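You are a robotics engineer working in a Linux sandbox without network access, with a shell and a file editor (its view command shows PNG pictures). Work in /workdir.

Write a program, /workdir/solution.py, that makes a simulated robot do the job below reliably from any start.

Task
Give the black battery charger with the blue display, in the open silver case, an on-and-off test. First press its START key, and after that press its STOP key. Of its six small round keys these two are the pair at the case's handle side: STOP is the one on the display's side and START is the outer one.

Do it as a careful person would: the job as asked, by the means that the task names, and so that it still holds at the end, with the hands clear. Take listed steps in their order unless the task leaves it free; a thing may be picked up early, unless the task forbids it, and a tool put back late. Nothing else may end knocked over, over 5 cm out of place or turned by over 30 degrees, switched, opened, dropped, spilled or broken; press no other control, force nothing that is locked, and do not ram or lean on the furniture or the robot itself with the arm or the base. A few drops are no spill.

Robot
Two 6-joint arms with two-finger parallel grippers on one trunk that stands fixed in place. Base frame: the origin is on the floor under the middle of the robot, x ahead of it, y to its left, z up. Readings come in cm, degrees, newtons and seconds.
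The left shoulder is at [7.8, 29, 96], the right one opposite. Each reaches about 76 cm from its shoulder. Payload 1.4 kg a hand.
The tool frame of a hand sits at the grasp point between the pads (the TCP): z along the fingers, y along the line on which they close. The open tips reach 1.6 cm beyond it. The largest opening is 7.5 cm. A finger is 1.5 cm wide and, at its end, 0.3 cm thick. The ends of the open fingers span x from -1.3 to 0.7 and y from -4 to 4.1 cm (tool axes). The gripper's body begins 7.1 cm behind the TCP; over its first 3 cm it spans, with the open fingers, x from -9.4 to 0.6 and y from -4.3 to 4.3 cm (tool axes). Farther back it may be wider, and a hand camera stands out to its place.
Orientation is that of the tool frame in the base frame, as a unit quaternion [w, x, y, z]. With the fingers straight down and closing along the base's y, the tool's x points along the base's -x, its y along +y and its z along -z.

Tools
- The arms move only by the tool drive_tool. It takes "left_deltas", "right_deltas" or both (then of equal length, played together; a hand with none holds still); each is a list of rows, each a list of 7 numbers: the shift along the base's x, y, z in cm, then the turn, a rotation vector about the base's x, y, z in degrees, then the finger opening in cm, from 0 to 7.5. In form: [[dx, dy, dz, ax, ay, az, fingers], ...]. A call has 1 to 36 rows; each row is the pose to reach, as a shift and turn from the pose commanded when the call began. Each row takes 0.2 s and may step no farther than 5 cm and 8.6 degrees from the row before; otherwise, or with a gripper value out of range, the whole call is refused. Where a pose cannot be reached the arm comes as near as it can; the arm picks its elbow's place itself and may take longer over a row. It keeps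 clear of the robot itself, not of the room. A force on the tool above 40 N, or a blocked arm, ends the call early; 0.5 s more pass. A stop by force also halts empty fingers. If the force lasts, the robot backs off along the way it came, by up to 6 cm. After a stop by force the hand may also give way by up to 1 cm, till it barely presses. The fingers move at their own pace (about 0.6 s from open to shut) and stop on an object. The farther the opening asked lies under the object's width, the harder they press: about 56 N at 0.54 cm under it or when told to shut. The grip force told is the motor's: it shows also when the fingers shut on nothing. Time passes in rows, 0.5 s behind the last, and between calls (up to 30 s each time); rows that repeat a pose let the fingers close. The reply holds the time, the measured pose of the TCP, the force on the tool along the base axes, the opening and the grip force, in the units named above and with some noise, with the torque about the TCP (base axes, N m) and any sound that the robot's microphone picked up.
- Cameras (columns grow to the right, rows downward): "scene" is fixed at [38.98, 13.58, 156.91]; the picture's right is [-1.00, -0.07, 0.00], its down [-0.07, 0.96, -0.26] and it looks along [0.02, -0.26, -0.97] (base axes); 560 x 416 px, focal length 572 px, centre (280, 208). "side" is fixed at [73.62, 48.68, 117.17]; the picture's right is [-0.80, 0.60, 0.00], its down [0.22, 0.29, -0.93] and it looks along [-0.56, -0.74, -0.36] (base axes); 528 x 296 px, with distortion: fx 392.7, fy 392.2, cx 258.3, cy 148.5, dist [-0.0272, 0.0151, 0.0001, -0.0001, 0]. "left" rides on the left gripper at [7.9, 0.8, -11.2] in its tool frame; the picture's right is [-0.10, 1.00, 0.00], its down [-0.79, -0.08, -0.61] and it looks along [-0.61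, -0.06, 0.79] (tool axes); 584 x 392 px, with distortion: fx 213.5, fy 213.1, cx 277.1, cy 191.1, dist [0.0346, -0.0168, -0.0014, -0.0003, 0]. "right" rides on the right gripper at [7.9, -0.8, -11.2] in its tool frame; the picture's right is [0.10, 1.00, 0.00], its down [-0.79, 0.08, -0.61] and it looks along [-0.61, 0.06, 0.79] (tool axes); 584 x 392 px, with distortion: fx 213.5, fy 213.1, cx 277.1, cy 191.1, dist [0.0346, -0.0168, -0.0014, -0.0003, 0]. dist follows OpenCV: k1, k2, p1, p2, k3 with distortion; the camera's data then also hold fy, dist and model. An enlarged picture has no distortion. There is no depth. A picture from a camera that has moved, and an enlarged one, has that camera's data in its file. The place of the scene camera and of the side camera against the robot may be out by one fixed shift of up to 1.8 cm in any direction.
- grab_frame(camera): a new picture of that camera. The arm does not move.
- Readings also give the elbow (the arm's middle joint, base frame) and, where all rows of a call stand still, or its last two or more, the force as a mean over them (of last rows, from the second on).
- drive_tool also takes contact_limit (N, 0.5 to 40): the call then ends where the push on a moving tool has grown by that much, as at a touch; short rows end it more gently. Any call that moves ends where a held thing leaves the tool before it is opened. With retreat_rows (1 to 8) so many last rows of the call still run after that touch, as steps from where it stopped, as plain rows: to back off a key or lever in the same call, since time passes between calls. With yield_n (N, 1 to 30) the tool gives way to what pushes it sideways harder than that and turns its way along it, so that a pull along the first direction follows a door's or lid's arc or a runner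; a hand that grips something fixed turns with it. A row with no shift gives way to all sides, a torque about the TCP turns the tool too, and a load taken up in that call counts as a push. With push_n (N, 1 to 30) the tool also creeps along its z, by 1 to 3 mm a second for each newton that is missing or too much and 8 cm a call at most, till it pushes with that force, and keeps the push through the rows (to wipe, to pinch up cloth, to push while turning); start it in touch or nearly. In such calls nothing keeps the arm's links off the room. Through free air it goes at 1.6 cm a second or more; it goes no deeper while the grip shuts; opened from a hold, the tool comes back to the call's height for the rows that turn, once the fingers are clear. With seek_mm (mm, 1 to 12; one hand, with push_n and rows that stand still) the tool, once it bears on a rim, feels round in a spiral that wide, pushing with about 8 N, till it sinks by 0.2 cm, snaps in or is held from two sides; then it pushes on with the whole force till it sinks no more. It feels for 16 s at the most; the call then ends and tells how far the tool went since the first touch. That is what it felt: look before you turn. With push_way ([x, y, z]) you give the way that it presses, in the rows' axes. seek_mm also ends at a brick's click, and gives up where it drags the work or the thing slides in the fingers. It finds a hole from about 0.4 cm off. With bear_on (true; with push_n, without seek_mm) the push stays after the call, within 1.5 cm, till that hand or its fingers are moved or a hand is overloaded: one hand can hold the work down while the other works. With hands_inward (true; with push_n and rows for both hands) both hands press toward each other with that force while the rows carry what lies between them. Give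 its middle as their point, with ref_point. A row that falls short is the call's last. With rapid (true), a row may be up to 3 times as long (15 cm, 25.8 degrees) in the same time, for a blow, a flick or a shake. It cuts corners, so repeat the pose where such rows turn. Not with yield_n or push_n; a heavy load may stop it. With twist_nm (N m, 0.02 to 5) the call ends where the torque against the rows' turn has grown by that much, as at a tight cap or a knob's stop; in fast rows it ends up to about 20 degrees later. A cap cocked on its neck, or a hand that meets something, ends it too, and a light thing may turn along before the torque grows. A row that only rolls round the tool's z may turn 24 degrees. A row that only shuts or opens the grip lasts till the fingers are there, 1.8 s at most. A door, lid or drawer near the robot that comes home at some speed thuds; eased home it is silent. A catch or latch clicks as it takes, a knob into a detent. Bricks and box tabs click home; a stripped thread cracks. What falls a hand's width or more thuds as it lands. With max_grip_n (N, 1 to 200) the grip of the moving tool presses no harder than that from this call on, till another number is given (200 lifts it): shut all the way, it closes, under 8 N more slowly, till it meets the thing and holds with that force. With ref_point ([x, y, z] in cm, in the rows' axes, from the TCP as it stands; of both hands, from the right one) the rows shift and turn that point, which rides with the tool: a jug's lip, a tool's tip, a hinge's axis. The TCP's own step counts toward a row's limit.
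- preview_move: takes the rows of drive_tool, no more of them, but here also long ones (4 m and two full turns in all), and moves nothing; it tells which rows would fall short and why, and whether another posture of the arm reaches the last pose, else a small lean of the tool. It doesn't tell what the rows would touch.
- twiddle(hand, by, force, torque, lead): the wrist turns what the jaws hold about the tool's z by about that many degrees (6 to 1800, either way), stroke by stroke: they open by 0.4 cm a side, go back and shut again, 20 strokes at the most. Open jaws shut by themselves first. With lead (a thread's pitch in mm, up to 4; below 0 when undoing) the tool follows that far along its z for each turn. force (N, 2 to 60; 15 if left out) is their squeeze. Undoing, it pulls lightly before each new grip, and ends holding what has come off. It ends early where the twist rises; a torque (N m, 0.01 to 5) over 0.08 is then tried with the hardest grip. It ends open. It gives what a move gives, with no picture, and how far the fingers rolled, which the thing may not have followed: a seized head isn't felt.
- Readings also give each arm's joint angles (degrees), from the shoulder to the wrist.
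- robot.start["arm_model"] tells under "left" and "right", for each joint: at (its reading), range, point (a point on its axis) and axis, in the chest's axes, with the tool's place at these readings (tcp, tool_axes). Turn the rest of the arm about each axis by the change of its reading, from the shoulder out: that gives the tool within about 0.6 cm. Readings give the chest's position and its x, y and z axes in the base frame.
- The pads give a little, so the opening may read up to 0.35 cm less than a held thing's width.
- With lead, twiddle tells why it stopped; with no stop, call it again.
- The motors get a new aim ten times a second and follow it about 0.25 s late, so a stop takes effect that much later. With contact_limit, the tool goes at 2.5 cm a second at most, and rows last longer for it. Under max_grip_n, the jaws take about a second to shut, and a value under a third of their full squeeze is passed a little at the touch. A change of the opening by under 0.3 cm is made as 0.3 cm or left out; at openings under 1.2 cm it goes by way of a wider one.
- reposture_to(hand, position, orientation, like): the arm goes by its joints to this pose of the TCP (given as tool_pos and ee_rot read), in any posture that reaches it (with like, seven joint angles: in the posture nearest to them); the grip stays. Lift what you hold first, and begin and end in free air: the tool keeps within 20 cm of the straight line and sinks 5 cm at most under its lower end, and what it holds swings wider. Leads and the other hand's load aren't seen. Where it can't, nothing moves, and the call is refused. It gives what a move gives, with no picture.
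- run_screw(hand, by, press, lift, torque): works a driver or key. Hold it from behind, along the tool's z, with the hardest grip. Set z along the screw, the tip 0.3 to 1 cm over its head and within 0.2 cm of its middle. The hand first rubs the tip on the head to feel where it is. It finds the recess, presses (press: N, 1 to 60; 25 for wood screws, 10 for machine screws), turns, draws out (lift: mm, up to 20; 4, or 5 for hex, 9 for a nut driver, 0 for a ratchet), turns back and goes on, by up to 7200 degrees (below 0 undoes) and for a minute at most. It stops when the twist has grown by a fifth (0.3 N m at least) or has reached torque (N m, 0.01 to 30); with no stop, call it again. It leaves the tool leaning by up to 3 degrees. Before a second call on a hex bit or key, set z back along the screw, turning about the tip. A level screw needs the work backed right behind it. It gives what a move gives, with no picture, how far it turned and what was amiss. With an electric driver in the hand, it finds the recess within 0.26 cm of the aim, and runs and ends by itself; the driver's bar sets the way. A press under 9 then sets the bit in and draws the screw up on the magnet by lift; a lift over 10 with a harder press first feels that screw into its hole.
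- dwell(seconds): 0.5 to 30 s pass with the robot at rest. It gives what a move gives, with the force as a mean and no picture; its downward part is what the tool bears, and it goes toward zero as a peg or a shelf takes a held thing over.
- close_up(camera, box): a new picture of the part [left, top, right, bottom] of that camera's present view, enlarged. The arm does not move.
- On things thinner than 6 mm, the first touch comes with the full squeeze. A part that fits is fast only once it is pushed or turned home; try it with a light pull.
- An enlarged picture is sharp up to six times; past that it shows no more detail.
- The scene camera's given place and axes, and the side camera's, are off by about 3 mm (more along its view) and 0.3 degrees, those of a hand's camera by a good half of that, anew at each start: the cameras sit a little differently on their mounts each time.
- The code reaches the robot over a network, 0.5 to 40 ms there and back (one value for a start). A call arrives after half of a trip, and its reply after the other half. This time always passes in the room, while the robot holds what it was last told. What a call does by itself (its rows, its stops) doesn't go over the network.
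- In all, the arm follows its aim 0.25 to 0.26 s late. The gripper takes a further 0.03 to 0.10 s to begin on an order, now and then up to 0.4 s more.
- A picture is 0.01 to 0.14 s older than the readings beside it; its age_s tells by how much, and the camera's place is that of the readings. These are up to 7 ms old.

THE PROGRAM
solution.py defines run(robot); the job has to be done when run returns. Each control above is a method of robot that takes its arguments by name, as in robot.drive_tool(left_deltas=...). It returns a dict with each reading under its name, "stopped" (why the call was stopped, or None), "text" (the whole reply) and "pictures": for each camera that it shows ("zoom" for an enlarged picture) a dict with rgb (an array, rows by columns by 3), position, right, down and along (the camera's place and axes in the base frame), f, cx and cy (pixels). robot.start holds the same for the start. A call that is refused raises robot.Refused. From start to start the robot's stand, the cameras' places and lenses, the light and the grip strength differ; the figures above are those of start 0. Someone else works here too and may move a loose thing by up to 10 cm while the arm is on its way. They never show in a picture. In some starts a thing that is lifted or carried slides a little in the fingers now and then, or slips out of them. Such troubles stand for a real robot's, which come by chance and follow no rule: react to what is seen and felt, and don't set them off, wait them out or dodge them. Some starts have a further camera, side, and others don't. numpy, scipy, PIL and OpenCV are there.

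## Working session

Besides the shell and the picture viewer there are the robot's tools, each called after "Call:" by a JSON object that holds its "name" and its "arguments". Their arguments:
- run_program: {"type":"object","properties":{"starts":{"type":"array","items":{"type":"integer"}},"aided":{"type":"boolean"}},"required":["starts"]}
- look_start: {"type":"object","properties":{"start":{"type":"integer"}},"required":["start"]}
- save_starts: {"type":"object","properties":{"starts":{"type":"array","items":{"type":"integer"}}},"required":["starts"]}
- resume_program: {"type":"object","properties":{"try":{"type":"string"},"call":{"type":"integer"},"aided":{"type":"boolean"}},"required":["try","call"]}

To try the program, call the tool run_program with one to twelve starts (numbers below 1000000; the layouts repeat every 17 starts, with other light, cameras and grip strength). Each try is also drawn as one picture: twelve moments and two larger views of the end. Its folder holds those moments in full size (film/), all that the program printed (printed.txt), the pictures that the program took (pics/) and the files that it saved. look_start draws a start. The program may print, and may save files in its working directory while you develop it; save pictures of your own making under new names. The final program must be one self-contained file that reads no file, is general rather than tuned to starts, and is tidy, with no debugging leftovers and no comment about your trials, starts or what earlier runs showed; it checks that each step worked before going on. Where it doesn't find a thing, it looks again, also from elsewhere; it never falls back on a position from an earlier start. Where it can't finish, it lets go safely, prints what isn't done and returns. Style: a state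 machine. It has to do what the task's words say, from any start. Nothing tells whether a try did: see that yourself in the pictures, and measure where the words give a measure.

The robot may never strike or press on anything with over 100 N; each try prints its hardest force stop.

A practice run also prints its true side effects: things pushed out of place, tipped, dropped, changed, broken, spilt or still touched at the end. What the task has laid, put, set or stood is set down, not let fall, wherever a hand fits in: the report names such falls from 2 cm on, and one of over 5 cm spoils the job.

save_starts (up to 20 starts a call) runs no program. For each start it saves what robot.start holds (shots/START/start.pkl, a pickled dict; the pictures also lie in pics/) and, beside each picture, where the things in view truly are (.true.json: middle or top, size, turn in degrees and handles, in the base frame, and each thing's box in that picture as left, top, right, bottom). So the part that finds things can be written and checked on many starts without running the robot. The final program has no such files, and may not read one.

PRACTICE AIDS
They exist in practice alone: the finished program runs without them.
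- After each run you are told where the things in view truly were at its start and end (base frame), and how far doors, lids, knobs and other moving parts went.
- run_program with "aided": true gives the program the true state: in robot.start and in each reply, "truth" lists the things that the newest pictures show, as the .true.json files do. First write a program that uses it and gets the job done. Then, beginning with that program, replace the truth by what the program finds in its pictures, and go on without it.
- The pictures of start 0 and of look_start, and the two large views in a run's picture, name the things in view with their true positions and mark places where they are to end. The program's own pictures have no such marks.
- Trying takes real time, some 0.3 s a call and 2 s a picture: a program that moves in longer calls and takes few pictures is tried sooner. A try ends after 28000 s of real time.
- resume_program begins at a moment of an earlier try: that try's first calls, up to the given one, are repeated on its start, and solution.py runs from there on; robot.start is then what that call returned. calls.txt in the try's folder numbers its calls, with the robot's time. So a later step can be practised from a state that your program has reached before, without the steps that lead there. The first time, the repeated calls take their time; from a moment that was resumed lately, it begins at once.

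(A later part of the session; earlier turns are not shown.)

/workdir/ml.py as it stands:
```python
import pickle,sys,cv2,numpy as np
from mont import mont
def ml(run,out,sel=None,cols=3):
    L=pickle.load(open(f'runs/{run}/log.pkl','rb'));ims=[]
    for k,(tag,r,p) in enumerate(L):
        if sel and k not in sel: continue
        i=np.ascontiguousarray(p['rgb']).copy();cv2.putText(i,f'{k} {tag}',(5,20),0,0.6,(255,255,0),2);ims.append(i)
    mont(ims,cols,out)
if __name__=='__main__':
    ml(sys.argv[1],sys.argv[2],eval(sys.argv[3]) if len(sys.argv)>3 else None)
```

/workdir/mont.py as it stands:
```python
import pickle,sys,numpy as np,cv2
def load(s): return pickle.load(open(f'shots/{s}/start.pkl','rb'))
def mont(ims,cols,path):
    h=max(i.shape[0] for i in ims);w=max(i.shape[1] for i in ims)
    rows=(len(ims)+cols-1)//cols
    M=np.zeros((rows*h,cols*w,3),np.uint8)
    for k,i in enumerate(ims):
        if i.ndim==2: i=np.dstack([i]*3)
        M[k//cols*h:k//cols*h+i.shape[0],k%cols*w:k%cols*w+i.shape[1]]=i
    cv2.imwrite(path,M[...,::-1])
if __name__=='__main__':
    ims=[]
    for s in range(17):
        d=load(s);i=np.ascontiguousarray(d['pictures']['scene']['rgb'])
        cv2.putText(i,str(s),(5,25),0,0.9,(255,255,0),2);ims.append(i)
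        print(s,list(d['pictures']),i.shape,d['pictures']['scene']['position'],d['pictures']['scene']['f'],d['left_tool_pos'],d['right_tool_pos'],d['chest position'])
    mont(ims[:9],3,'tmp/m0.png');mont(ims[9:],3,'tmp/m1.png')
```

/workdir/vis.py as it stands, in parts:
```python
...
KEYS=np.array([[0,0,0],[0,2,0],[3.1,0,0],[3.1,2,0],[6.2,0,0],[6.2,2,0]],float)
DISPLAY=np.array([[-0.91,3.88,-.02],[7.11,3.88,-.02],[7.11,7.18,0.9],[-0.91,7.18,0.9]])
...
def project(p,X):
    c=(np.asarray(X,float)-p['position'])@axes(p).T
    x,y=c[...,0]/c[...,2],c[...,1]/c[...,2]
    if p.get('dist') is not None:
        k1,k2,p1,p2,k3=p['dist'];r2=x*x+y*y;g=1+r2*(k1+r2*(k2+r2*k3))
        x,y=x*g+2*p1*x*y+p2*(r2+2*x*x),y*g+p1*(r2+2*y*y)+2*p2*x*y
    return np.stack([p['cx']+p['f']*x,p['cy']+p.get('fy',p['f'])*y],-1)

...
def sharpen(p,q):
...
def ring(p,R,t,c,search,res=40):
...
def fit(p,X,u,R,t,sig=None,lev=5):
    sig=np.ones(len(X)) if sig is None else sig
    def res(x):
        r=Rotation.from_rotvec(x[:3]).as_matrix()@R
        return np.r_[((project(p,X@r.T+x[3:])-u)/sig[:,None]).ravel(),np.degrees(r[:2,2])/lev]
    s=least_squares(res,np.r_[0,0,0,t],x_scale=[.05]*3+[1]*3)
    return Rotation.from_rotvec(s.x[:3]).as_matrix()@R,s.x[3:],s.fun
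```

View /workdir/tmp/a.png

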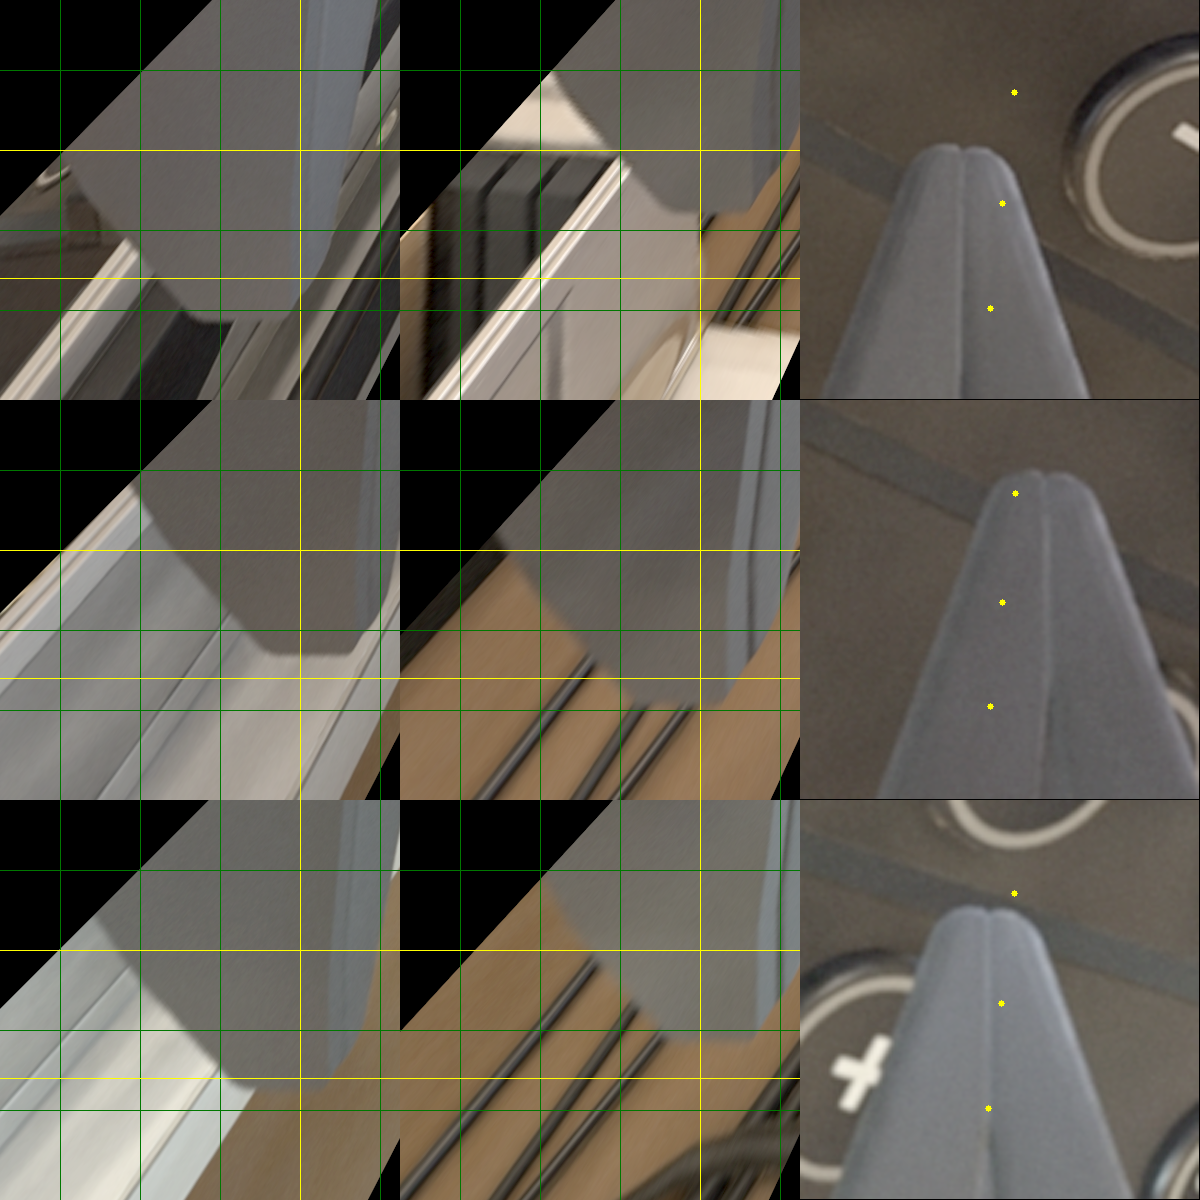

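```bash
cd /workdir; cat vis.py > solution.py; cat >> solution.py <<'E'
import pickle
D=np.diag([-1.,1,-1]);TIP=np.array([-.1,0,1.55])
def ori(az,tilt,roll):
    R=Rotation
    return (R.from_euler('z',az,degrees=True)*R.from_euler('y',-tilt,degrees=True)*R.from_euler('z',roll,degrees=True)).as_matrix()@D
def pose(r,h='right'):
    q=r[h+'_ee_rot'];return np.array(r[h+'_tool_pos']),Rotation.from_quat([*q[1:],q[0]]).as_matrix()
def locate(p,R,t):
    for search in (.9,.25):
        rs=[ring(p,R,t,c,search) for c in KEYS];ok=np.array([x[1]>.65 for x in rs]);u=np.array([x[0] for x in rs])
        X,U=KEYS[ok],u[ok]
        if search<.5:
            q=sharpen(p,project(p,DISPLAY@R.T+t));X=np.r_[X,DISPLAY];U=np.r_[U,q]
        R,t,e=fit(p,X,U,R,t,lev=5 if search<.5 else 1)
    return R,t,ok,e.std()
def run(robot):
    s=robot.start;log=[]
    st={'r':s}
    def zoom(cam,p,X,w,tag):
        u=project(p,X);h=w*p['rgb'].shape[0]/p['rgb'].shape[1]
        H,W=p['rgb'].shape[:2]
        u=np.clip(u,[w,h],[W-w,H-h])
        r=robot.close_up(camera=cam,box=[int(u[0]-w),int(u[1]-h),int(u[0]+w),int(u[1]+h)])
        log.append((tag,st['r'],r['pictures']['zoom']));st['truth']=r.get('truth');return r['pictures']['zoom']
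    def grab(cam):
        p=robot.grab_frame(camera=cam)['pictures'][cam];log.append((cam,st['r'],p));return p
    def step(d,w=np.zeros(3),g=0,h='right',**kw):
        n=int(max(np.linalg.norm(d)/2,np.linalg.norm(w)/6))+1
        rows=[[*(np.array(d)*(i+1)/n),*(w*(i+1)/n),g] for i in range(n)]
        p0=pose(st['r'],h)[0]
        st['r']=r=robot.drive_tool(**{h+'_deltas':rows},**kw)
        print('  cmd',np.round(d,2),'got',(pose(r,h)[0]-p0).round(2),'F',r[h+'_ft_force'],r['stopped'] or '',[l for l in r['text'].split('\n') if not l.startswith(('left_','right_','chest','clock','right joints'))] or '')
    def go(P,Rt,g=0,h='right'):
        p,r=pose(st['r'],h);step(P-p,Rotation.from_matrix(Rt@r.T).as_rotvec(degrees=True),g,h)
    K=np.array([t for t in s['truth'] if t['name']=='start key'][0]['centre'])+[0,0,.2]
    p,r=pose(s)
    az=np.degrees(np.arctan2(K[1]+31,K[0]-6));tilt=15+(K[0]-52)*1.8
    Rt=ori(az,tilt,-90)
    pl,rl=pose(s,'left')
    go(pl+[-3,10,2],rl,7.5,'left')
    go(p+[2,0,0],ori(az,tilt,-45))
    go(K+[0,0,7]-Rt@TIP,Rt)
    pic=grab('right');R,t=np.eye(3),K
    def look():
        nonlocal R,t
        P,Rr=pose(st['r']);cam=dict(pic);cam['position']=P+Rr@[7.9,-.8,-11.3]
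        z=zoom('right',cam,t+R@[3,3,0],125,'hand')
        R,t,ok,e=locate(z,R,t)
        tip=R.T@(P+Rr@TIP-t)
        print('tip',tip.round(2),ok.astype(int),round(e,2),'t',t.round(2),[(x['name'][:5],x['now']) for x in st['truth'] if 'key' in x['name'] and x['now']>.005])
        return tip
    for key in (0,1):
        for h in (4,3,2,1.4,.9,.5):
            tip=look();step(R@(KEYS[key]+[0,0,h]-tip))
        for i in range(7):
            tip=look();step(R@[0,0,-.2])
            if i>3 and abs(st['r']['right_ft_force'][2])>14:break
        look();step([0,0,4])
    look()
    pickle.dump(log,open('log.pkl','wb'))
E
```

```text
(no output)
```

Call:
{"name": "run_program", "arguments": {"starts": [2], "aided": true}}

```text
start 2: the program ran to its end; ended at 33 s after 61 calls; force stops 0; side effects: none; picture: runs/004_start2/film.png
truly, at the start (base frame, cm): start key middle [61.9, -2.0, 80.2], slid to -0.0 (shut 0.0, open 0.2); stop key middle [61.9, 0.0, 80.2], slid to -0.0 (shut 0.0, open 0.2); right case latch middle [52.4, -14.8, 78.5], turned to 146.0 degrees (shut 0.0, open 146.0); left case latch middle [52.4, 14.6, 78.5], turned to 146.0 degrees (shut 0.0, open 146.0); case handle middle [51.9, 0.0, 76.6], turned to 33.0 degrees (shut 33.0, open 165.0); ribbon balance board middle [57.7, -13.5, 77.7], turned -90.0 degrees; case divider middle [65.0, -15.4, 78.5], turned -90.0 degrees; case divider middle [65.0, -14.1, 78.6], turned -90.0 degrees; case divider middle [65.1, -12.9, 78.7], turned -90.0 degrees; carton lid middle [67.9, -19.6, 82.7], turned to -0.0 degrees (shut 0.0, open 130.0); case divider middle [65.1, -11.6, 78.8], turned -90.0 degrees; charge lead middle [62.6, -7.2, 76.7]; charge plug middle [60.9, -4.3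, 75.7], turned 154.0 degrees; battery charger middle [65.3, 6.7, 78.2], turned -90.0 degrees; battery carton middle [67.9, -19.4, 78.8], turned -90.0 degrees; minus key middle [65.0, 0.1, 80.2], slid to -0.0 (shut 0.0, open 0.2)
truly, at the end (base frame, cm): start key middle [61.9, -1.9, 80.2], slid to -0.0 (shut 0.0, open 0.2); stop key middle [61.9, 0.1, 80.2], slid to -0.0 (shut 0.0, open 0.2); minus key middle [65.0, 0.1, 80.2], slid to -0.0 (shut 0.0, open 0.2); plus key middle [65.0, -1.9, 80.2], slid to -0.0 (shut 0.0, open 0.2); mode key middle [68.1, 0.1, 80.2], slid to -0.0 (shut 0.0, open 0.2); cell count key middle [68.1, -1.9, 80.2], slid to -0.0 (shut 0.0, open 0.2); charge lead middle [62.6, -7.2, 76.7]; battery charger middle [65.4, 6.7, 78.2], turned -90.0 degrees; case handle middle [51.9, 0.0, 76.6], turned to 33.0 degrees (shut 33.0, open 165.0); case divider middle [65.1, -11.6, 78.8], turned -90.0 degrees; balance board bag middle [68.7, -7.5, 77.5], turned -90.0 degrees; case divider middle [65.1, -12.9, 78.7], turned -90.0 degrees; case divider middle [65.0, -14.1, 78.6], turned -90.0 degrees; ribbon balance board middle [57.7, -13.5, 77.7], turned -90.0 degrees; case divider middle [65.0, -15.4, 78.5], turned -90.0 degrees; right case latch middle [52.4, -14.8, 78.5], turned to 146.0 degrees (shut 0.0, open 146.0)
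truly, parts that move: start key slides from 0 (shut) to 2 (open) mm: -0 at the start, -0 to 1.1 on the way, -0 at the end; stop key slides from 0 (shut) to 2 (open) mm: -0 at the start, -0 to 1.3 on the way, -0 at the end; right case latch turns from 0 (shut) to 146 (open) degrees: 146 at the start, 146 to 146 on the way, 146 at the end; left case latch turns from 0 (shut) to 146 (open) degrees: 146 at the start, 146 to 146 on the way, 146 at the end; case handle turns from 33 (shut) to 165 (open) degrees: 33 at the start, 33 to 33 on the way, 33 at the end; carton lid turns from 0 (shut) to 130 (open) degrees: -0 at the start, -0 to -0 on the way, -0 at the end; minus key slides from 0 (shut) to 2 (open) mm: -0 at the start, -0 to -0 on the way, -0 at the end; plus key slides from 0 (shut) to 2 (open) mm: -0 at the start, -0 to -0 on the way, -0 at the end
  
tip [0.38 0.14 0.02] [0 1 1 1 1 1] 0.17 t [61.98 -1.48 80.45] [('start', 0.09)]
  cmd [ 0.   -0.01 -0.2 ] got [ 0.04  0.   -0.05] F [-4.5, -2.7, 3.9]  ['heard: click, click']
tip [ 0.4   0.17 -0.  ] [0 1 1 1 1 1] 0.15 t [62.   -1.51 80.42] [('start', 0.11)]
  cmd [0 0 4] got [-0.95 -0.37  0.67] F [1.7, 0.6, -3.2]  
tip [-0.65 -0.23  0.44] [0 1 1 1 1 1] 0.15 t [62.05 -1.53 80.61] []
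  cmd [0.59 2.32 3.51] got [1.2  2.54 5.92] F [-7.6, -3.7, -0.2]  
tip [0.76 2.27 6.44] [1 1 1 1 0 1] 0.15 t [61.99 -1.6  80.6 ] []
  cmd [-0.7  -0.35 -3.45] got [-0.75 -0.37 -4.28] F [5.7, 2.1, 0.8]  
tip [-0.1   1.86  2.09] [1 1 0 1 1 1] 0.18 t [62.01 -1.47 80.66] []
  cmd [ 0.1   0.14 -0.1 ] got [-0.03  0.05 -0.02] F [-2.8, -1.4, -0.8]  
tip [-0.1   1.89  2.11] [1 1 0 1 1 1] 0.2 t [61.97 -1.45 80.62] []
  cmd [ 0.11  0.1  -0.71] got [0.21 0.11 0.02] F [-3.2, -1.4, 1.4]  
tip [0.14 2.02 2.19] [1 1 0 1 1 1] 0.18 t [61.96 -1.47 80.57] []
  cmd [-0.11 -0.05 -1.29] got [ 0.16  0.09 -0.97] F [4.8, 1.1, 1.2]  
tip [0.31 2.08 1.19] [1 1 0 1 1 1] 0.18 t [61.94 -1.4  80.6 ] []
  cmd [-0.29 -0.09 -0.7 ] got [-0.34 -0.15 -1.13] F [2.2, 0.2, 2.2]  
tip [-0.02  1.91  0.07] [0 0 0 1 1 1] 0.15 t [61.9  -1.37 80.59] [('stop ', 0.08)]
  cmd [ 0.  -0.  -0.2] got [-0.02  0.02 -0.09] F [0.1, -0.5, 2.2]  ['heard: click']
tip [-0.04  1.93 -0.01] [0 0 0 1 1 1] 0.16 t [61.9  -1.36 80.59] [('stop ', 0.13)]
  cmd [ 0.  -0.  -0.2] got [0.08 0.04 0.04] F [6.2, 2.3, 1.7]  ['heard: click']
tip [0.05 1.97 0.03] [0 0 0 1 1 1] 0.16 t [61.9  -1.36 80.59] [('stop ', 0.1)]
  cmd [ 0.  -0.  -0.2] got [ 0.04  0.04 -0.07] F [-0.5, -1.0, 3.6]  ['heard: click']
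tip [ 0.1   2.01 -0.02] [0 0 0 1 1 1] 0.16 t [61.89 -1.36 80.57] [('stop ', 0.1)]
  cmd [ 0.  -0.  -0.2] got [0.07 0.01 0.  ] F [2.1, 1.6, 2.7]  ['heard: click']
tip [ 0.16  2.05 -0.02] [0 0 0 1 1 1] 0.16 t [61.9  -1.39 80.57] [('stop ', 0.1)]
  cmd [ 0.  -0.  -0.2] got [ 0.03  0.03 -0.04] F [1.4, -0.7, 3.5]  ['heard: click']
tip [ 0.2   2.06 -0.02] [0 0 0 1 1 1] 0.16 t [61.89 -1.36 80.54] [('stop ', 0.12)]
  cmd [ 0.  -0.  -0.2] got [0.02 0.   0.03] F [-0.5, -2.0, 2.2]  ['heard: click']
tip [0.22 2.05 0.02] [0 0 0 1 1 1] 0.15 t [61.89 -1.35 80.52] [('stop ', 0.1)]
  cmd [ 0.  -0.  -0.2] got [ 0.03  0.03 -0.05] F [-1.0, -1.7, 3.6]  ['heard: click']
tip [ 0.28  2.08 -0.03] [0 0 0 1 1 1] 0.15 t [61.87 -1.35 80.53] [('stop ', 0.13)]
  cmd [0 0 4] got [-0.97 -0.48  0.29] F [-0.6, -0.6, -3.4]  
tip [-0.85  1.63  0.03] [0 1 1 1 1 1] 0.16 t [61.96 -1.42 80.72] []
```

```bash
cd /workdir; head -32 runs/004_start2/printed.txt; python3 ml.py 004_start2 tmp/a.png "[3,6,7,9,12,14,15,21,28]"; python3 -c "
import pickle
L=pickle.load(open('runs/004_start2/log.pkl','rb'))
for k,(t,r,p) in enumerate(L): print(k,r['clock'],r['right_joint angles'],r['right_tool_pos'],r['right_ft_force'],r['right_moment'],r.get('heard'))
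"
```

```text
  cmd [-3. 10.  2.] got [-2.79  9.91  1.96] F [3.5, -2.0, 1.6]  ["left joints allow a turn about the tool's z of: [150.0, -100.0]"]
  cmd [2.   0.02 0.  ] got [ 2.01  0.05 -0.05] F [4.6, 1.4, 1.7]  
  cmd [24.6  17.05 -7.7 ] got [24.55 16.75 -7.15] F [-11.7, -4.1, -1.1]  
tip [-0.09 -0.82  7.54] [1 1 1 1 1 1] 0.17 t [62.1  -1.67 80.41] []
  cmd [ 0.16  0.73 -3.56] got [ 0.29  0.91 -3.03] F [2.6, 0.4, 2.2]  
tip [0.23 0.06 4.47] [1 1 1 1 1 1] 0.15 t [62.03 -1.56 80.46] []
  cmd [-0.2  -0.1  -1.48] got [-0.19 -0.05 -1.43] F [0.4, 0.5, 1.5]  
tip [0.04 0.01 3.03] [1 1 1 1 1 1] 0.15 t [61.99 -1.52 80.47] []
  cmd [-0.02 -0.04 -1.03] got [-0.07  0.01 -1.07] F [-5.2, -2.5, 1.5]  
tip [-0.02 -0.02  2.01] [1 1 1 1 1 1] 0.14 t [61.97 -1.46 80.43] []
  cmd [ 0.03  0.   -0.61] got [ 0.05  0.01 -0.69] F [0.1, 0.3, 2.5]  
tip [-0.   -0.01  1.26] [1 1 1 1 1 1] 0.16 t [61.99 -1.43 80.49] []
  cmd [ 0.01  0.   -0.36] got [ 0.05  0.02 -0.4 ] F [3.7, 1.3, 2.2]  
tip [-0.01  0.01  0.83] [1 1 1 1 1 1] 0.14 t [62.03 -1.43 80.51] []
  cmd [ 0.02 -0.02 -0.33] got [ 0.01 -0.03 -0.43] F [-0.3, -0.3, 2.1]  
tip [0.04 0.03 0.43] [0 1 1 1 1 1] 0.15 t [61.98 -1.47 80.48] []
  cmd [ 0.   -0.01 -0.2 ] got [ 0.04  0.04 -0.04] F [1.3, -0.1, 1.8]  
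tip [0.08 0.03 0.41] [1 1 1 1 1 1] 0.15 t [61.98 -1.42 80.46] []
  cmd [ 0.   -0.01 -0.2 ] got [-0.01 -0.04 -0.25] F [-4.4, -1.8, 2.4]  
tip [0.06 0.04 0.18] [0 1 1 1 1 1] 0.17 t [61.99 -1.47 80.44] []
  cmd [ 0.   -0.01 -0.2 ] got [ 0.11 -0.03 -0.08] F [-4.4, -1.7, 3.4]  
tip [0.14 0.04 0.1 ] [0 1 1 1 1 1] 0.16 t [62.02 -1.5  80.45] []
  cmd [ 0.   -0.01 -0.2 ] got [ 0.05  0.02 -0.01] F [-6.6, -1.5, 2.7]  
tip [0.18 0.13 0.09] [0 1 1 1 1 1] 0.16 t [62.04 -1.57 80.45] [('start', 0.03)]
  cmd [ 0.   -0.01 -0.2 ] got [ 0.05  0.07 -0.02] F [-1.6, -1.3, 2.6]  
tip [0.26 0.12 0.09] [0 1 1 1 1 1] 0.16 t [62.01 -1.48 80.43] [('start', 0.05)]
  cmd [ 0.   -0.01 -0.2 ] got [ 0.09  0.01 -0.06] F [-1.0, -0.1, 2.7]  
tip [0.38 0.14 0.02] [0 1 1 1 1 1] 0.17 t [61.98 -1.48 80.45] [('start', 0.09)]
  cmd [ 0.   -0.01 -0.2 ] got [ 0.04  0.   -0.05] F [-4.5, -2.7, 3.9]  ['heard: click, click']
tip [ 0.4   0.17 -0.  ] [0 1 1 1 1 1] 0.15 t [62.   -1.51 80.42] [('start', 0.11)]
  cmd [0 0 4] got [-0.95 -0.37  0.67] F [1.7, 0.6, -3.2]  
tip [-0.65 -0.23  0.44] [0 1 1 1 1 1] 0.15 t [62.05 -1.53 80.61] []
0 7.5 [21.5, 53.6, 0.0, 55.7, 37.0, 86.9, 85.3] [61.06, -2.6, 89.25] [-11.7, -4.1, -1.1] [0.0, -0.09, 0.04] None
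1 7.5 [21.5, 53.6, 0.0, 55.7, 37.0, 86.9, 85.3] [61.06, -2.6, 89.25] [-11.7, -4.1, -1.1] [0.0, -0.09, 0.04] None
2 8.6 [22.4, 56.6, 0.0, 57.3, 32.0, 87.4, 86.0] [61.35, -1.69, 86.22] [2.6, 0.4, 2.2] [-0.04, 0.08, 0.05] None
3 9.4 [22.4, 57.0, 0.0, 59.7, 29.4, 87.4, 86.0] [61.16, -1.74, 84.79] [0.4, 0.5, 1.5] [-0.01, 0.1, 0.03] None
4 10.3 [22.4, 57.7, 0.0, 61.0, 27.5, 87.4, 86.0] [61.09, -1.73, 83.72] [-5.2, -2.5, 1.5] [0.03, 0.03, 0.05] None
5 11.1 [22.4, 58.4, 0.0, 61.2, 26.5, 87.4, 86.0] [61.14, -1.72, 83.03] [0.1, 0.3, 2.5] [0.03, 0.05, 0.07] None
6 12.0 [22.4, 58.8, 0.0, 61.3, 26.1, 87.4, 86.0] [61.19, -1.7, 82.63] [3.7, 1.3, 2.2] [-0.03, 0.1, 0.06] None
7 12.8 [22.4, 59.3, 0.0, 61.2, 25.8, 87.4, 86.0] [61.2, -1.73, 82.2] [-0.3, -0.3, 2.1] [-0.03, 0.08, 0.02] None
8 13.7 [22.4, 59.3, 0.0, 61.5, 25.3, 87.4, 86.0] [61.24, -1.69, 82.16] [1.3, -0.1, 1.8] [-0.01, 0.06, 0.04] None
9 14.6 [22.3, 59.6, 0.0, 61.5, 25.1, 87.4, 86.0] [61.23, -1.73, 81.91] [-4.4, -1.8, 2.4] [0.01, 0.04, 0.01] None
10 15.4 [22.3, 59.6, 0.0, 61.6, 24.7, 87.4, 86.0] [61.34, -1.76, 81.83] [-4.4, -1.7, 3.4] [-0.06, 0.07, -0.02] None
11 16.2 [22.3, 59.7, 0.0, 61.6, 24.5, 87.4, 86.0] [61.39, -1.74, 81.82] [-6.6, -1.5, 2.7] [-0.08, 0.08, -0.02] None
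12 17.1 [22.3, 59.8, 0.0, 61.6, 24.1, 87.4, 86.0] [61.44, -1.67, 81.8] [-1.6, -1.3, 2.6] [-0.04, 0.03, -0.01] None
13 17.9 [22.3, 59.9, 0.0, 61.7, 23.8, 87.4, 86.0] [61.53, -1.66, 81.74] [-1.0, -0.1, 2.7] [-0.11, 0.08, 0.0] None
14 18.8 [22.3, 60.0, 0.0, 61.8, 23.4, 87.4, 86.0] [61.57, -1.66, 81.69] [-4.5, -2.7, 3.9] [-0.1, 0.08, 0.0] click, click
15 20.1 [22.3, 59.1, 0.0, 60.2, 29.2, 87.4, 86.0] [60.62, -2.03, 82.36] [1.7, 0.6, -3.2] [0.04, -0.01, 0.02] None
16 21.3 [24.2, 60.5, 0.0, 45.2, 40.3, 88.3, 87.5] [61.82, 0.51, 88.28] [-7.6, -3.7, -0.2] [0.03, -0.09, 0.07] None
17 22.4 [24.2, 60.4, 0.0, 54.5, 32.0, 88.3, 87.5] [61.07, 0.14, 84.0] [5.7, 2.1, 0.8] [-0.01, 0.14, 0.05] None
18 23.2 [24.3, 60.5, 0.0, 54.5, 32.0, 88.4, 87.6] [61.04, 0.19, 83.98] [-2.8, -1.4, -0.8] [0.01, 0.02, 0.03] None
19 24.1 [24.3, 60.6, 0.0, 54.5, 31.2, 88.3, 87.6] [61.25, 0.3, 84.0] [-3.2, -1.4, 1.4] [-0.02, 0.06, 0.04] None
20 25.0 [24.3, 61.4, 0.0, 55.5, 28.9, 88.4, 87.6] [61.41, 0.39, 83.03] [4.8, 1.1, 1.2] [-0.05, 0.09, 0.09] None
21 25.9 [24.3, 61.4, 0.0, 58.0, 26.7, 88.4, 87.6] [61.07, 0.24, 81.9] [2.2, 0.2, 2.2] [-0.08, 0.07, 0.01] None
22 26.7 [24.4, 61.4, 0.0, 58.2, 26.4, 88.4, 87.7] [61.05, 0.26, 81.81] [0.1, -0.5, 2.2] [-0.06, 0.06, 0.06] click
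23 27.6 [24.4, 61.4, 0.0, 58.3, 26.1, 88.4, 87.7] [61.13, 0.3, 81.85] [6.2, 2.3, 1.7] [-0.05, 0.1, 0.03] click
24 28.4 [24.4, 61.4, 0.0, 58.4, 25.8, 88.4, 87.7] [61.17, 0.34, 81.78] [-0.5, -1.0, 3.6] [-0.04, 0.07, 0.03] click
25 29.3 [24.4, 61.4, 0.0, 58.5, 25.4, 88.4, 87.7] [61.24, 0.35, 81.78] [2.1, 1.6, 2.7] [-0.05, 0.06, 0.03] click
26 30.1 [24.4, 61.4, 0.0, 58.7, 25.0, 88.4, 87.7] [61.27, 0.38, 81.74] [1.4, -0.7, 3.5] [-0.05, 0.04, 0.03] click
27 31.0 [24.4, 61.5, 0.0, 58.7, 24.9, 88.4, 87.7] [61.29, 0.38, 81.77] [-0.5, -2.0, 2.2] [-0.07, 0.08, 0.02] click
28 31.9 [24.4, 61.5, 0.0, 58.9, 24.6, 88.4, 87.7] [61.32, 0.41, 81.72] [-1.0, -1.7, 3.6] [-0.03, 0.07, 0.05] click
29 33.1 [24.3, 60.9, 0.0, 57.5, 30.1, 88.4, 87.7] [60.35, -0.07, 82.01] [-0.6, -0.6, -3.4] [0.08, -0.07, 0.05] None
```

View /workdir/tmp/a.png

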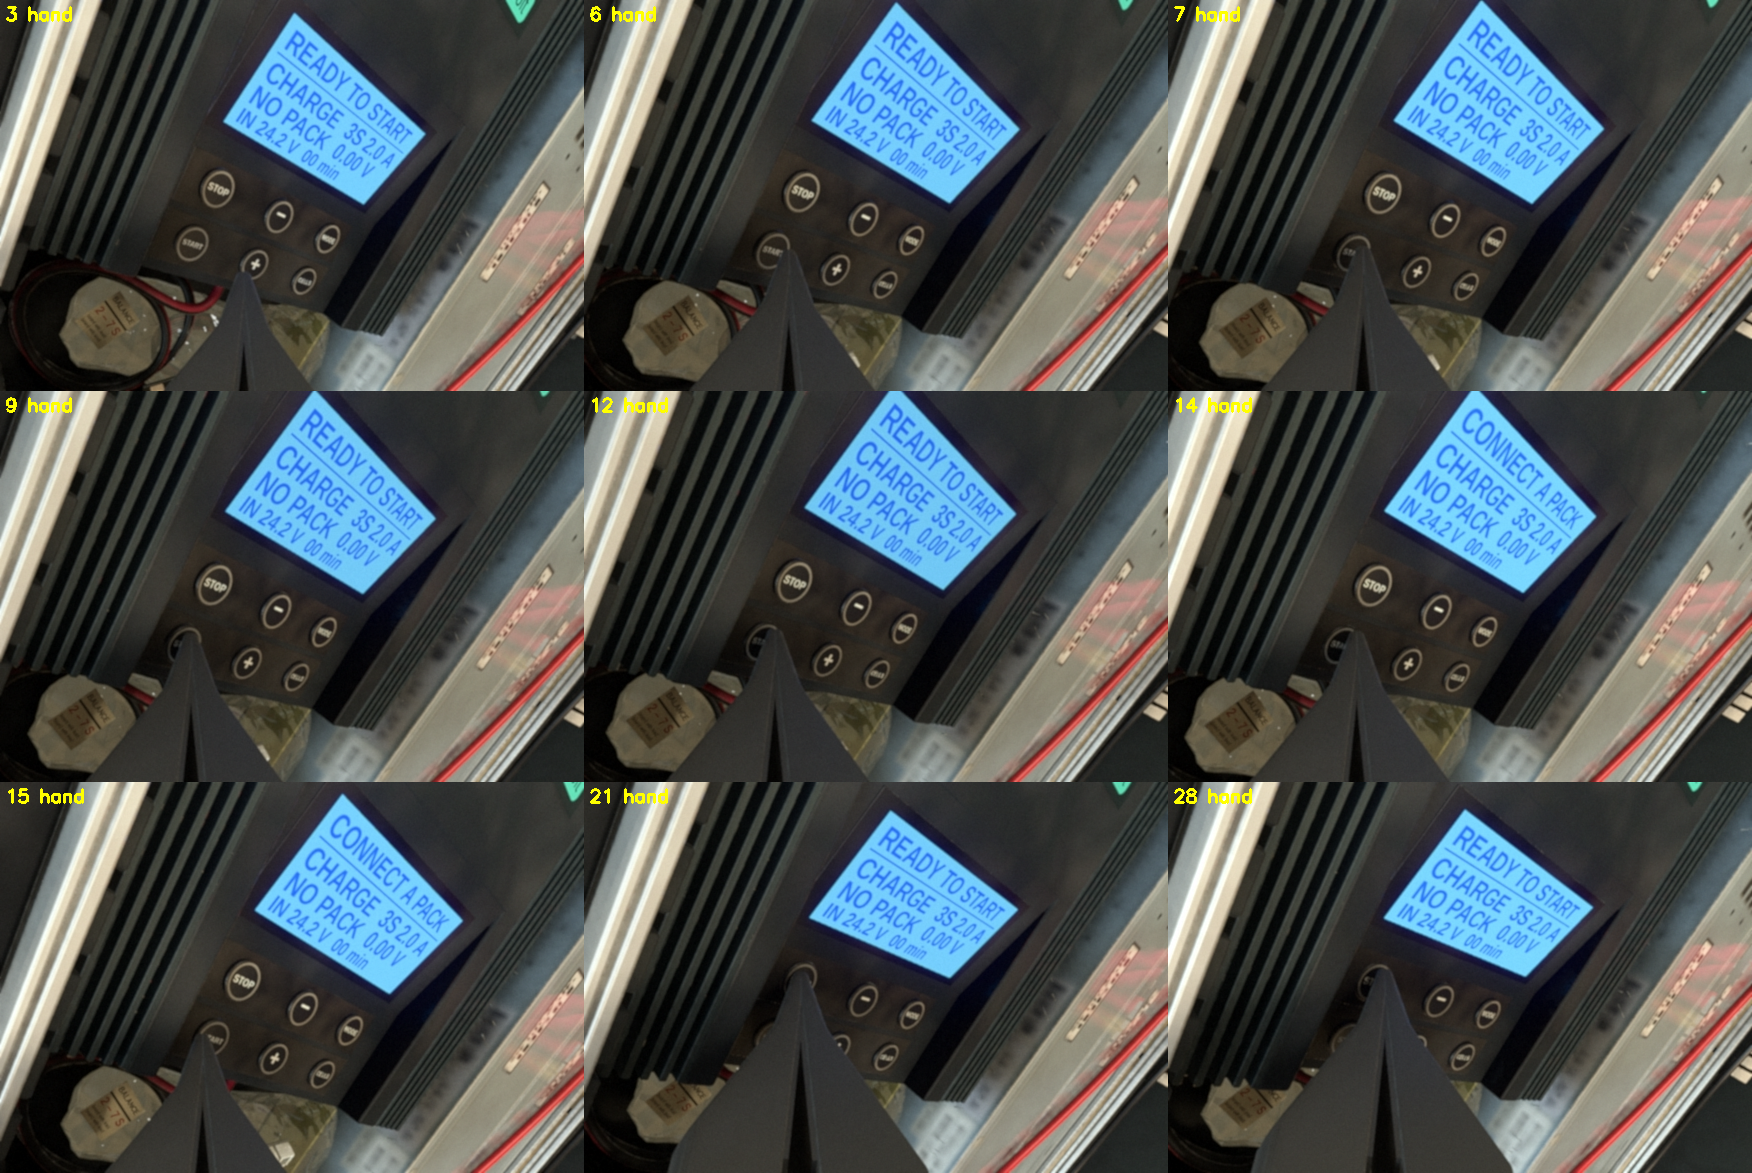

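```bash
cd /workdir; cat vis.py > solution.py; cat >> solution.py <<'E'
import pickle
D=np.diag([-1.,1,-1]);TIP=np.array([-.1,0,1.55])
def ori(az,tilt,roll):
    R=Rotation
    return (R.from_euler('z',az,degrees=True)*R.from_euler('y',-tilt,degrees=True)*R.from_euler('z',roll,degrees=True)).as_matrix()@D
def pose(r,h='right'):
    q=r[h+'_ee_rot'];return np.array(r[h+'_tool_pos']),Rotation.from_quat([*q[1:],q[0]]).as_matrix()
def run(robot):
    s=robot.start;log=[];moves=[]
    st={'r':s,'cmd':pose(s)}
    def zoom(cam,p,X,w,tag):
        u=project(p,X);h=w*p['rgb'].shape[0]/p['rgb'].shape[1]
        H,W=p['rgb'].shape[:2]
        u=np.clip(u,[w,h],[W-w,H-h])
        r=robot.close_up(camera=cam,box=[int(u[0]-w),int(u[1]-h),int(u[0]+w),int(u[1]+h)])
        log.append((tag,st['r'],r['pictures']['zoom']));return r['pictures']['zoom']
    def grab(cam):
        p=robot.grab_frame(camera=cam)['pictures'][cam];log.append((cam,st['r'],p));return p
    def step(d,w=np.zeros(3),g=0,h='right',hold=0,**kw):
        n=int(max(np.linalg.norm(d)/2,np.linalg.norm(w)/6))+1
        rows=[[*(np.array(d)*(i+1)/n),*(w*(i+1)/n),g] for i in range(n)]
        st['r']=r=robot.drive_tool(**{h+'_deltas':rows+rows[-1:]*hold},**kw)
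        if h=='right':
            st['cmd']=(st['cmd'][0]+d,Rotation.from_rotvec(w,degrees=True).as_matrix()@st['cmd'][1])
            moves.append((st['cmd'],r))
        if r['stopped'] or 'reach' in r['text']: print(r['text'])
    def go(P,Rt,g=0,h='right'):
        p,r=st['cmd'] if h=='right' else pose(st['r'],h);step(P-p,Rotation.from_matrix(Rt@r.T).as_rotvec(degrees=True),g,h)
    K=np.array([t for t in s['truth'] if t['name']=='start key'][0]['centre'])+[0,0,.2]
    zoom('scene',s['pictures']['scene'],K+[3,3,0],70,'scene')
    p,r=pose(s)
    az=np.degrees(np.arctan2(K[1]+31,K[0]-6));tilt=17+(K[0]-52)*1.8
    Rt=ori(az,tilt,-90)
    pl,rl=pose(s,'left')
    go(pl+[-4,13,2],rl,7.5,'left')
    go(p+[2,0,0],ori(az,tilt,-45))
    ray=Rt@(TIP-[7.9,-.8,-11.3]);ray/=np.linalg.norm(ray)
    go(K+[3.1,5.5,.5]-8*ray-Rt@TIP,Rt)
    pic=grab('right');P,Rr=pose(st['r'])
    zoom('right',pic,P+Rr@TIP,70,'tip')
    step(np.zeros(3),g=2.5,hold=4)
    zoom('right',pic,P+Rr@TIP,70,'tip')
    step(np.zeros(3),g=0,hold=4)
    go(K+[0,0,7]-Rt@TIP,Rt)
    for d in [[0,0,-2],[0,0,-1],[0,0,-1],[0,0,1],[0,0,1],[0,0,1],[0,0,1],[0,0,1],[0,0,-1],[0,0,-1],[0,0,-1],[0,1,0],[0,1,0],[0,-.5,0],[0,-.5,0],[0,-1,0],[-1,0,0],[-1,0,0],[1,0,0],[1,0,0],[0,0,-1],[0,0,-1]]:
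        step(np.array(d,float),hold=2)
    for i in range(3): step(np.zeros(3),hold=5)
    pickle.dump(log,open('log.pkl','wb'));pickle.dump((s['arm_model'],moves),open('moves.pkl','wb'))
E
```

```text
(no output)
```

Call:
{"name": "run_program", "arguments": {"starts": [3,4,8], "aided": true}}

```text
start 3: the program ran to its end; ended at 41 s after 35 calls; force stops 0; side effects: none; picture: runs/005_start3/film.png
truly, at the start (base frame, cm): start key middle [51.9, -2.0, 80.2], slid to -0.0 (shut 0.0, open 0.2); stop key middle [51.9, 0.0, 80.2], slid to -0.0 (shut 0.0, open 0.2); left case latch middle [42.4, 14.6, 78.5], turned to 146.0 degrees (shut 0.0, open 146.0); right case latch middle [42.4, -14.8, 78.5], turned to 146.0 degrees (shut 0.0, open 146.0); case handle middle [41.9, 0.0, 76.6], turned to 33.0 degrees (shut 33.0, open 165.0); ribbon balance board middle [47.7, -13.5, 77.7], turned -90.0 degrees; charge lead middle [52.6, -7.2, 76.7]; case divider middle [55.1, -11.6, 78.8], turned -90.0 degrees; case divider middle [55.1, -12.9, 78.7], turned -90.0 degrees; case divider middle [55.0, -14.1, 78.6], turned -90.0 degrees; case divider middle [55.0, -15.4, 78.5], turned -90.0 degrees; plus key middle [55.0, -1.9, 80.2], slid to -0.0 (shut 0.0, open 0.2); carton lid middle [57.9, -19.6, 82.7], turned to -0.0 degrees (shut 0.0, open 130.0); minus key middle [55.0, 0.1, 80.2], slid to -0.0 (shut 0.0, open 0.2); battery charger middle [55.3, 6.7, 78.2], turned -90.0 degrees; cell count key middle [58.1, -1.9, 80.2], slid to -0.0 (shut 0.0, open 0.2)
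truly, at the end (base frame, cm): start key middle [51.9, -2.0, 80.2], slid to -0.0 (shut 0.0, open 0.2); stop key middle [51.9, 0.0, 80.2], slid to -0.0 (shut 0.0, open 0.2); plus key middle [55.0, -1.9, 80.2], slid to -0.0 (shut 0.0, open 0.2); minus key middle [55.0, 0.1, 80.2], slid to -0.0 (shut 0.0, open 0.2); cell count key middle [58.1, -1.9, 80.2], slid to -0.0 (shut 0.0, open 0.2); mode key middle [58.1, 0.1, 80.2], slid to -0.0 (shut 0.0, open 0.2); charge lead middle [52.6, -7.2, 76.7]; case divider middle [55.1, -11.6, 78.8], turned -90.0 degrees; battery charger middle [55.3, 6.7, 78.2], turned -90.0 degrees; case divider middle [55.1, -12.9, 78.7], turned -90.0 degrees; balance board bag middle [58.7, -7.5, 77.5], turned -90.0 degrees; case handle middle [41.9, 0.0, 76.6], turned to 33.0 degrees (shut 33.0, open 165.0); case divider middle [55.0, -14.1, 78.6], turned -90.0 degrees; case divider middle [55.0, -15.4, 78.5], turned -90.0 degrees; ribbon balance board middle [47.7, -13.5, 77.7], turned -90.0 degrees; right case latch middle [42.4, -14.8, 78.5], turned to 146.0 degrees (shut 0.0, open 146.0)
truly, parts that move: start key slides from 0 (shut) to 2 (open) mm: -0 at the start, -0 to -0 on the way, -0 at the end; stop key slides from 0 (shut) to 2 (open) mm: -0 at the start, -0 to -0 on the way, -0 at the end; left case latch turns from 0 (shut) to 146 (open) degrees: 146 at the start, 146 to 146 on the way, 146 at the end; right case latch turns from 0 (shut) to 146 (open) degrees: 146 at the start, 146 to 146 on the way, 146 at the end; case handle turns from 33 (shut) to 165 (open) degrees: 33 at the start, 33 to 33 on the way, 33 at the end; plus key slides from 0 (shut) to 2 (open) mm: -0 at the start, -0 to -0 on the way, -0 at the end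; carton lid turns from 0 (shut) to 130 (open) degrees: -0 at the start, -0 to -0 on the way, -0 at the end; minus key slides from 0 (shut) to 2 (open) mm: -0 at the start, -0 to -0 on the way, -0 at the end

start 4: the program ran to its end; ended at 43 s after 35 calls; force stops 0; side effects: none; picture: runs/005_start4/film.png
truly, at the start (base frame, cm): start key middle [56.9, -2.0, 80.2], slid to -0.0 (shut 0.0, open 0.2); stop key middle [56.9, 0.0, 80.2], slid to -0.0 (shut 0.0, open 0.2); left case latch middle [47.4, 14.6, 78.5], turned to 146.0 degrees (shut 0.0, open 146.0); right case latch middle [47.4, -14.8, 78.5], turned to 146.0 degrees (shut 0.0, open 146.0); case handle middle [46.9, 0.0, 76.6], turned to 33.0 degrees (shut 33.0, open 165.0); ribbon balance board middle [52.7, -13.5, 77.7], turned -90.0 degrees; charge plug middle [55.9, -4.3, 75.7], turned 154.0 degrees; charge lead middle [57.6, -7.2, 76.7]; case divider middle [60.0, -12.9, 78.7], turned -90.0 degrees; case divider middle [60.0, -14.1, 78.6], turned -90.0 degrees; case divider middle [60.1, -11.6, 78.8], turned -90.0 degrees; case divider middle [60.0, -15.4, 78.5], turned -90.0 degrees; battery charger middle [60.4, 6.7, 78.2], turned -90.0 degrees; carton lid middle [62.8, -19.6, 82.7], turned to -0.0 degrees (shut 0.0, open 130.0); plus key middle [60.0, -2.0, 80.2], slid to -0.0 (shut 0.0, open 0.2); minus key middle [60.0, 0.0, 80.2], slid to -0.0 (shut 0.0, open 0.2)
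truly, at the end (base frame, cm): start key middle [56.9, -2.0, 80.2], slid to -0.0 (shut 0.0, open 0.2); stop key middle [56.9, 0.0, 80.2], slid to -0.0 (shut 0.0, open 0.2); plus key middle [60.0, -2.0, 80.2], slid to -0.0 (shut 0.0, open 0.2); minus key middle [60.0, 0.0, 80.2], slid to -0.0 (shut 0.0, open 0.2); cell count key middle [63.1, -2.0, 80.2], slid to -0.0 (shut 0.0, open 0.2); mode key middle [63.1, 0.0, 80.2], slid to -0.0 (shut 0.0, open 0.2); charge plug middle [55.9, -4.3, 75.7], turned 154.0 degrees; charge lead middle [57.6, -7.2, 76.7]; case divider middle [60.1, -11.6, 78.8], turned -90.0 degrees; battery charger middle [60.4, 6.7, 78.2], turned -90.0 degrees; case divider middle [60.0, -12.9, 78.7], turned -90.0 degrees; case handle middle [46.9, 0.0, 76.6], turned to 33.0 degrees (shut 33.0, open 165.0); balance board bag middle [63.7, -7.6, 77.5], turned -90.0 degrees; case divider middle [60.0, -14.1, 78.6], turned -90.0 degrees; case divider middle [60.0, -15.4, 78.5], turned -90.0 degrees; ribbon balance board middle [52.7, -13.5, 77.7], turned -90.0 degrees
truly, parts that move: start key slides from 0 (shut) to 2 (open) mm: -0 at the start, -0 to -0 on the way, -0 at the end; stop key slides from 0 (shut) to 2 (open) mm: -0 at the start, -0 to -0 on the way, -0 at the end; left case latch turns from 0 (shut) to 146 (open) degrees: 146 at the start, 146 to 146 on the way, 146 at the end; right case latch turns from 0 (shut) to 146 (open) degrees: 146 at the start, 146 to 146 on the way, 146 at the end; case handle turns from 33 (shut) to 165 (open) degrees: 33 at the start, 33 to 33 on the way, 33 at the end; carton lid turns from 0 (shut) to 130 (open) degrees: -0 at the start, -0 to -0 on the way, -0 at the end; plus key slides from 0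 (shut) to 2 (open) mm: -0 at the start, -0 to -0 on the way, -0 at the end; minus key slides from 0 (shut) to 2 (open) mm: -0 at the start, -0 to -0 on the way, -0 at the end

start 8: the program ran to its end; ended at 43 s after 35 calls; force stops 0; side effects: none; picture: runs/005_start8/film.png
truly, at the start (base frame, cm): start key middle [61.9, -2.0, 80.2], slid to -0.0 (shut 0.0, open 0.2); stop key middle [61.9, 0.0, 80.2], slid to -0.0 (shut 0.0, open 0.2); left case latch middle [52.4, 14.6, 78.5], turned to 146.0 degrees (shut 0.0, open 146.0); right case latch middle [52.4, -14.8, 78.5], turned to 146.0 degrees (shut 0.0, open 146.0); case handle middle [51.9, 0.0, 76.6], turned to 33.0 degrees (shut 33.0, open 165.0); ribbon balance board middle [57.7, -13.5, 77.7], turned -90.0 degrees; charge plug middle [60.9, -4.3, 75.7], turned 154.0 degrees; charge lead middle [62.6, -7.2, 76.7]; minus key middle [65.0, 0.0, 80.2], slid to -0.0 (shut 0.0, open 0.2); battery charger middle [65.4, 6.7, 78.2], turned -90.0 degrees; case divider middle [65.0, -12.9, 78.7], turned -90.0 degrees; case divider middle [65.0, -14.1, 78.6], turned -90.0 degrees; case divider middle [65.1, -11.6, 78.8], turned -90.0 degrees; case divider middle [65.0, -15.4, 78.5], turned -90.0 degrees; plus key middle [65.0, -2.0, 80.2], slid to -0.0 (shut 0.0, open 0.2); carton lid middle [67.8, -19.6, 82.7], turned to -0.0 degrees (shut 0.0, open 130.0)
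truly, at the end (base frame, cm): start key middle [61.9, -2.0, 80.2], slid to -0.0 (shut 0.0, open 0.2); stop key middle [61.9, 0.0, 80.2], slid to -0.0 (shut 0.0, open 0.2); plus key middle [65.0, -2.0, 80.2], slid to -0.0 (shut 0.0, open 0.2); minus key middle [65.0, 0.0, 80.2], slid to -0.0 (shut 0.0, open 0.2); cell count key middle [68.1, -2.0, 80.2], slid to -0.0 (shut 0.0, open 0.2); mode key middle [68.1, 0.0, 80.2], slid to -0.0 (shut 0.0, open 0.2); charge plug middle [60.9, -4.3, 75.7], turned 154.0 degrees; charge lead middle [62.6, -7.2, 76.7]; case divider middle [65.1, -11.6, 78.8], turned -90.0 degrees; case divider middle [65.0, -12.9, 78.7], turned -90.0 degrees; balance board bag middle [68.7, -7.6, 77.5], turned -90.0 degrees; battery charger middle [65.4, 6.7, 78.2], turned -90.0 degrees; case handle middle [51.9, 0.0, 76.6], turned to 33.0 degrees (shut 33.0, open 165.0); case divider middle [65.0, -14.1, 78.6], turned -90.0 degrees; case divider middle [65.0, -15.4, 78.5], turned -90.0 degrees; ribbon balance board middle [57.7, -13.5, 77.7], turned -90.0 degrees
truly, parts that move: start key slides from 0 (shut) to 2 (open) mm: -0 at the start, -0 to -0 on the way, -0 at the end; stop key slides from 0 (shut) to 2 (open) mm: -0 at the start, -0 to -0 on the way, -0 at the end; left case latch turns from 0 (shut) to 146 (open) degrees: 146 at the start, 146 to 146 on the way, 146 at the end; right case latch turns from 0 (shut) to 146 (open) degrees: 146 at the start, 146 to 146 on the way, 146 at the end; case handle turns from 33 (shut) to 165 (open) degrees: 33 at the start, 33 to 33 on the way, 33 at the end; minus key slides from 0 (shut) to 2 (open) mm: -0 at the start, -0 to -0 on the way, -0 at the end; plus key slides from 0 (shut)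 to 2 (open) mm: -0 at the start, -0 to -0 on the way, -0 at the end; carton lid turns from 0 (shut) to 130 (open) degrees: -0 at the start, -0 to -0 on the way, -0 at the end
```

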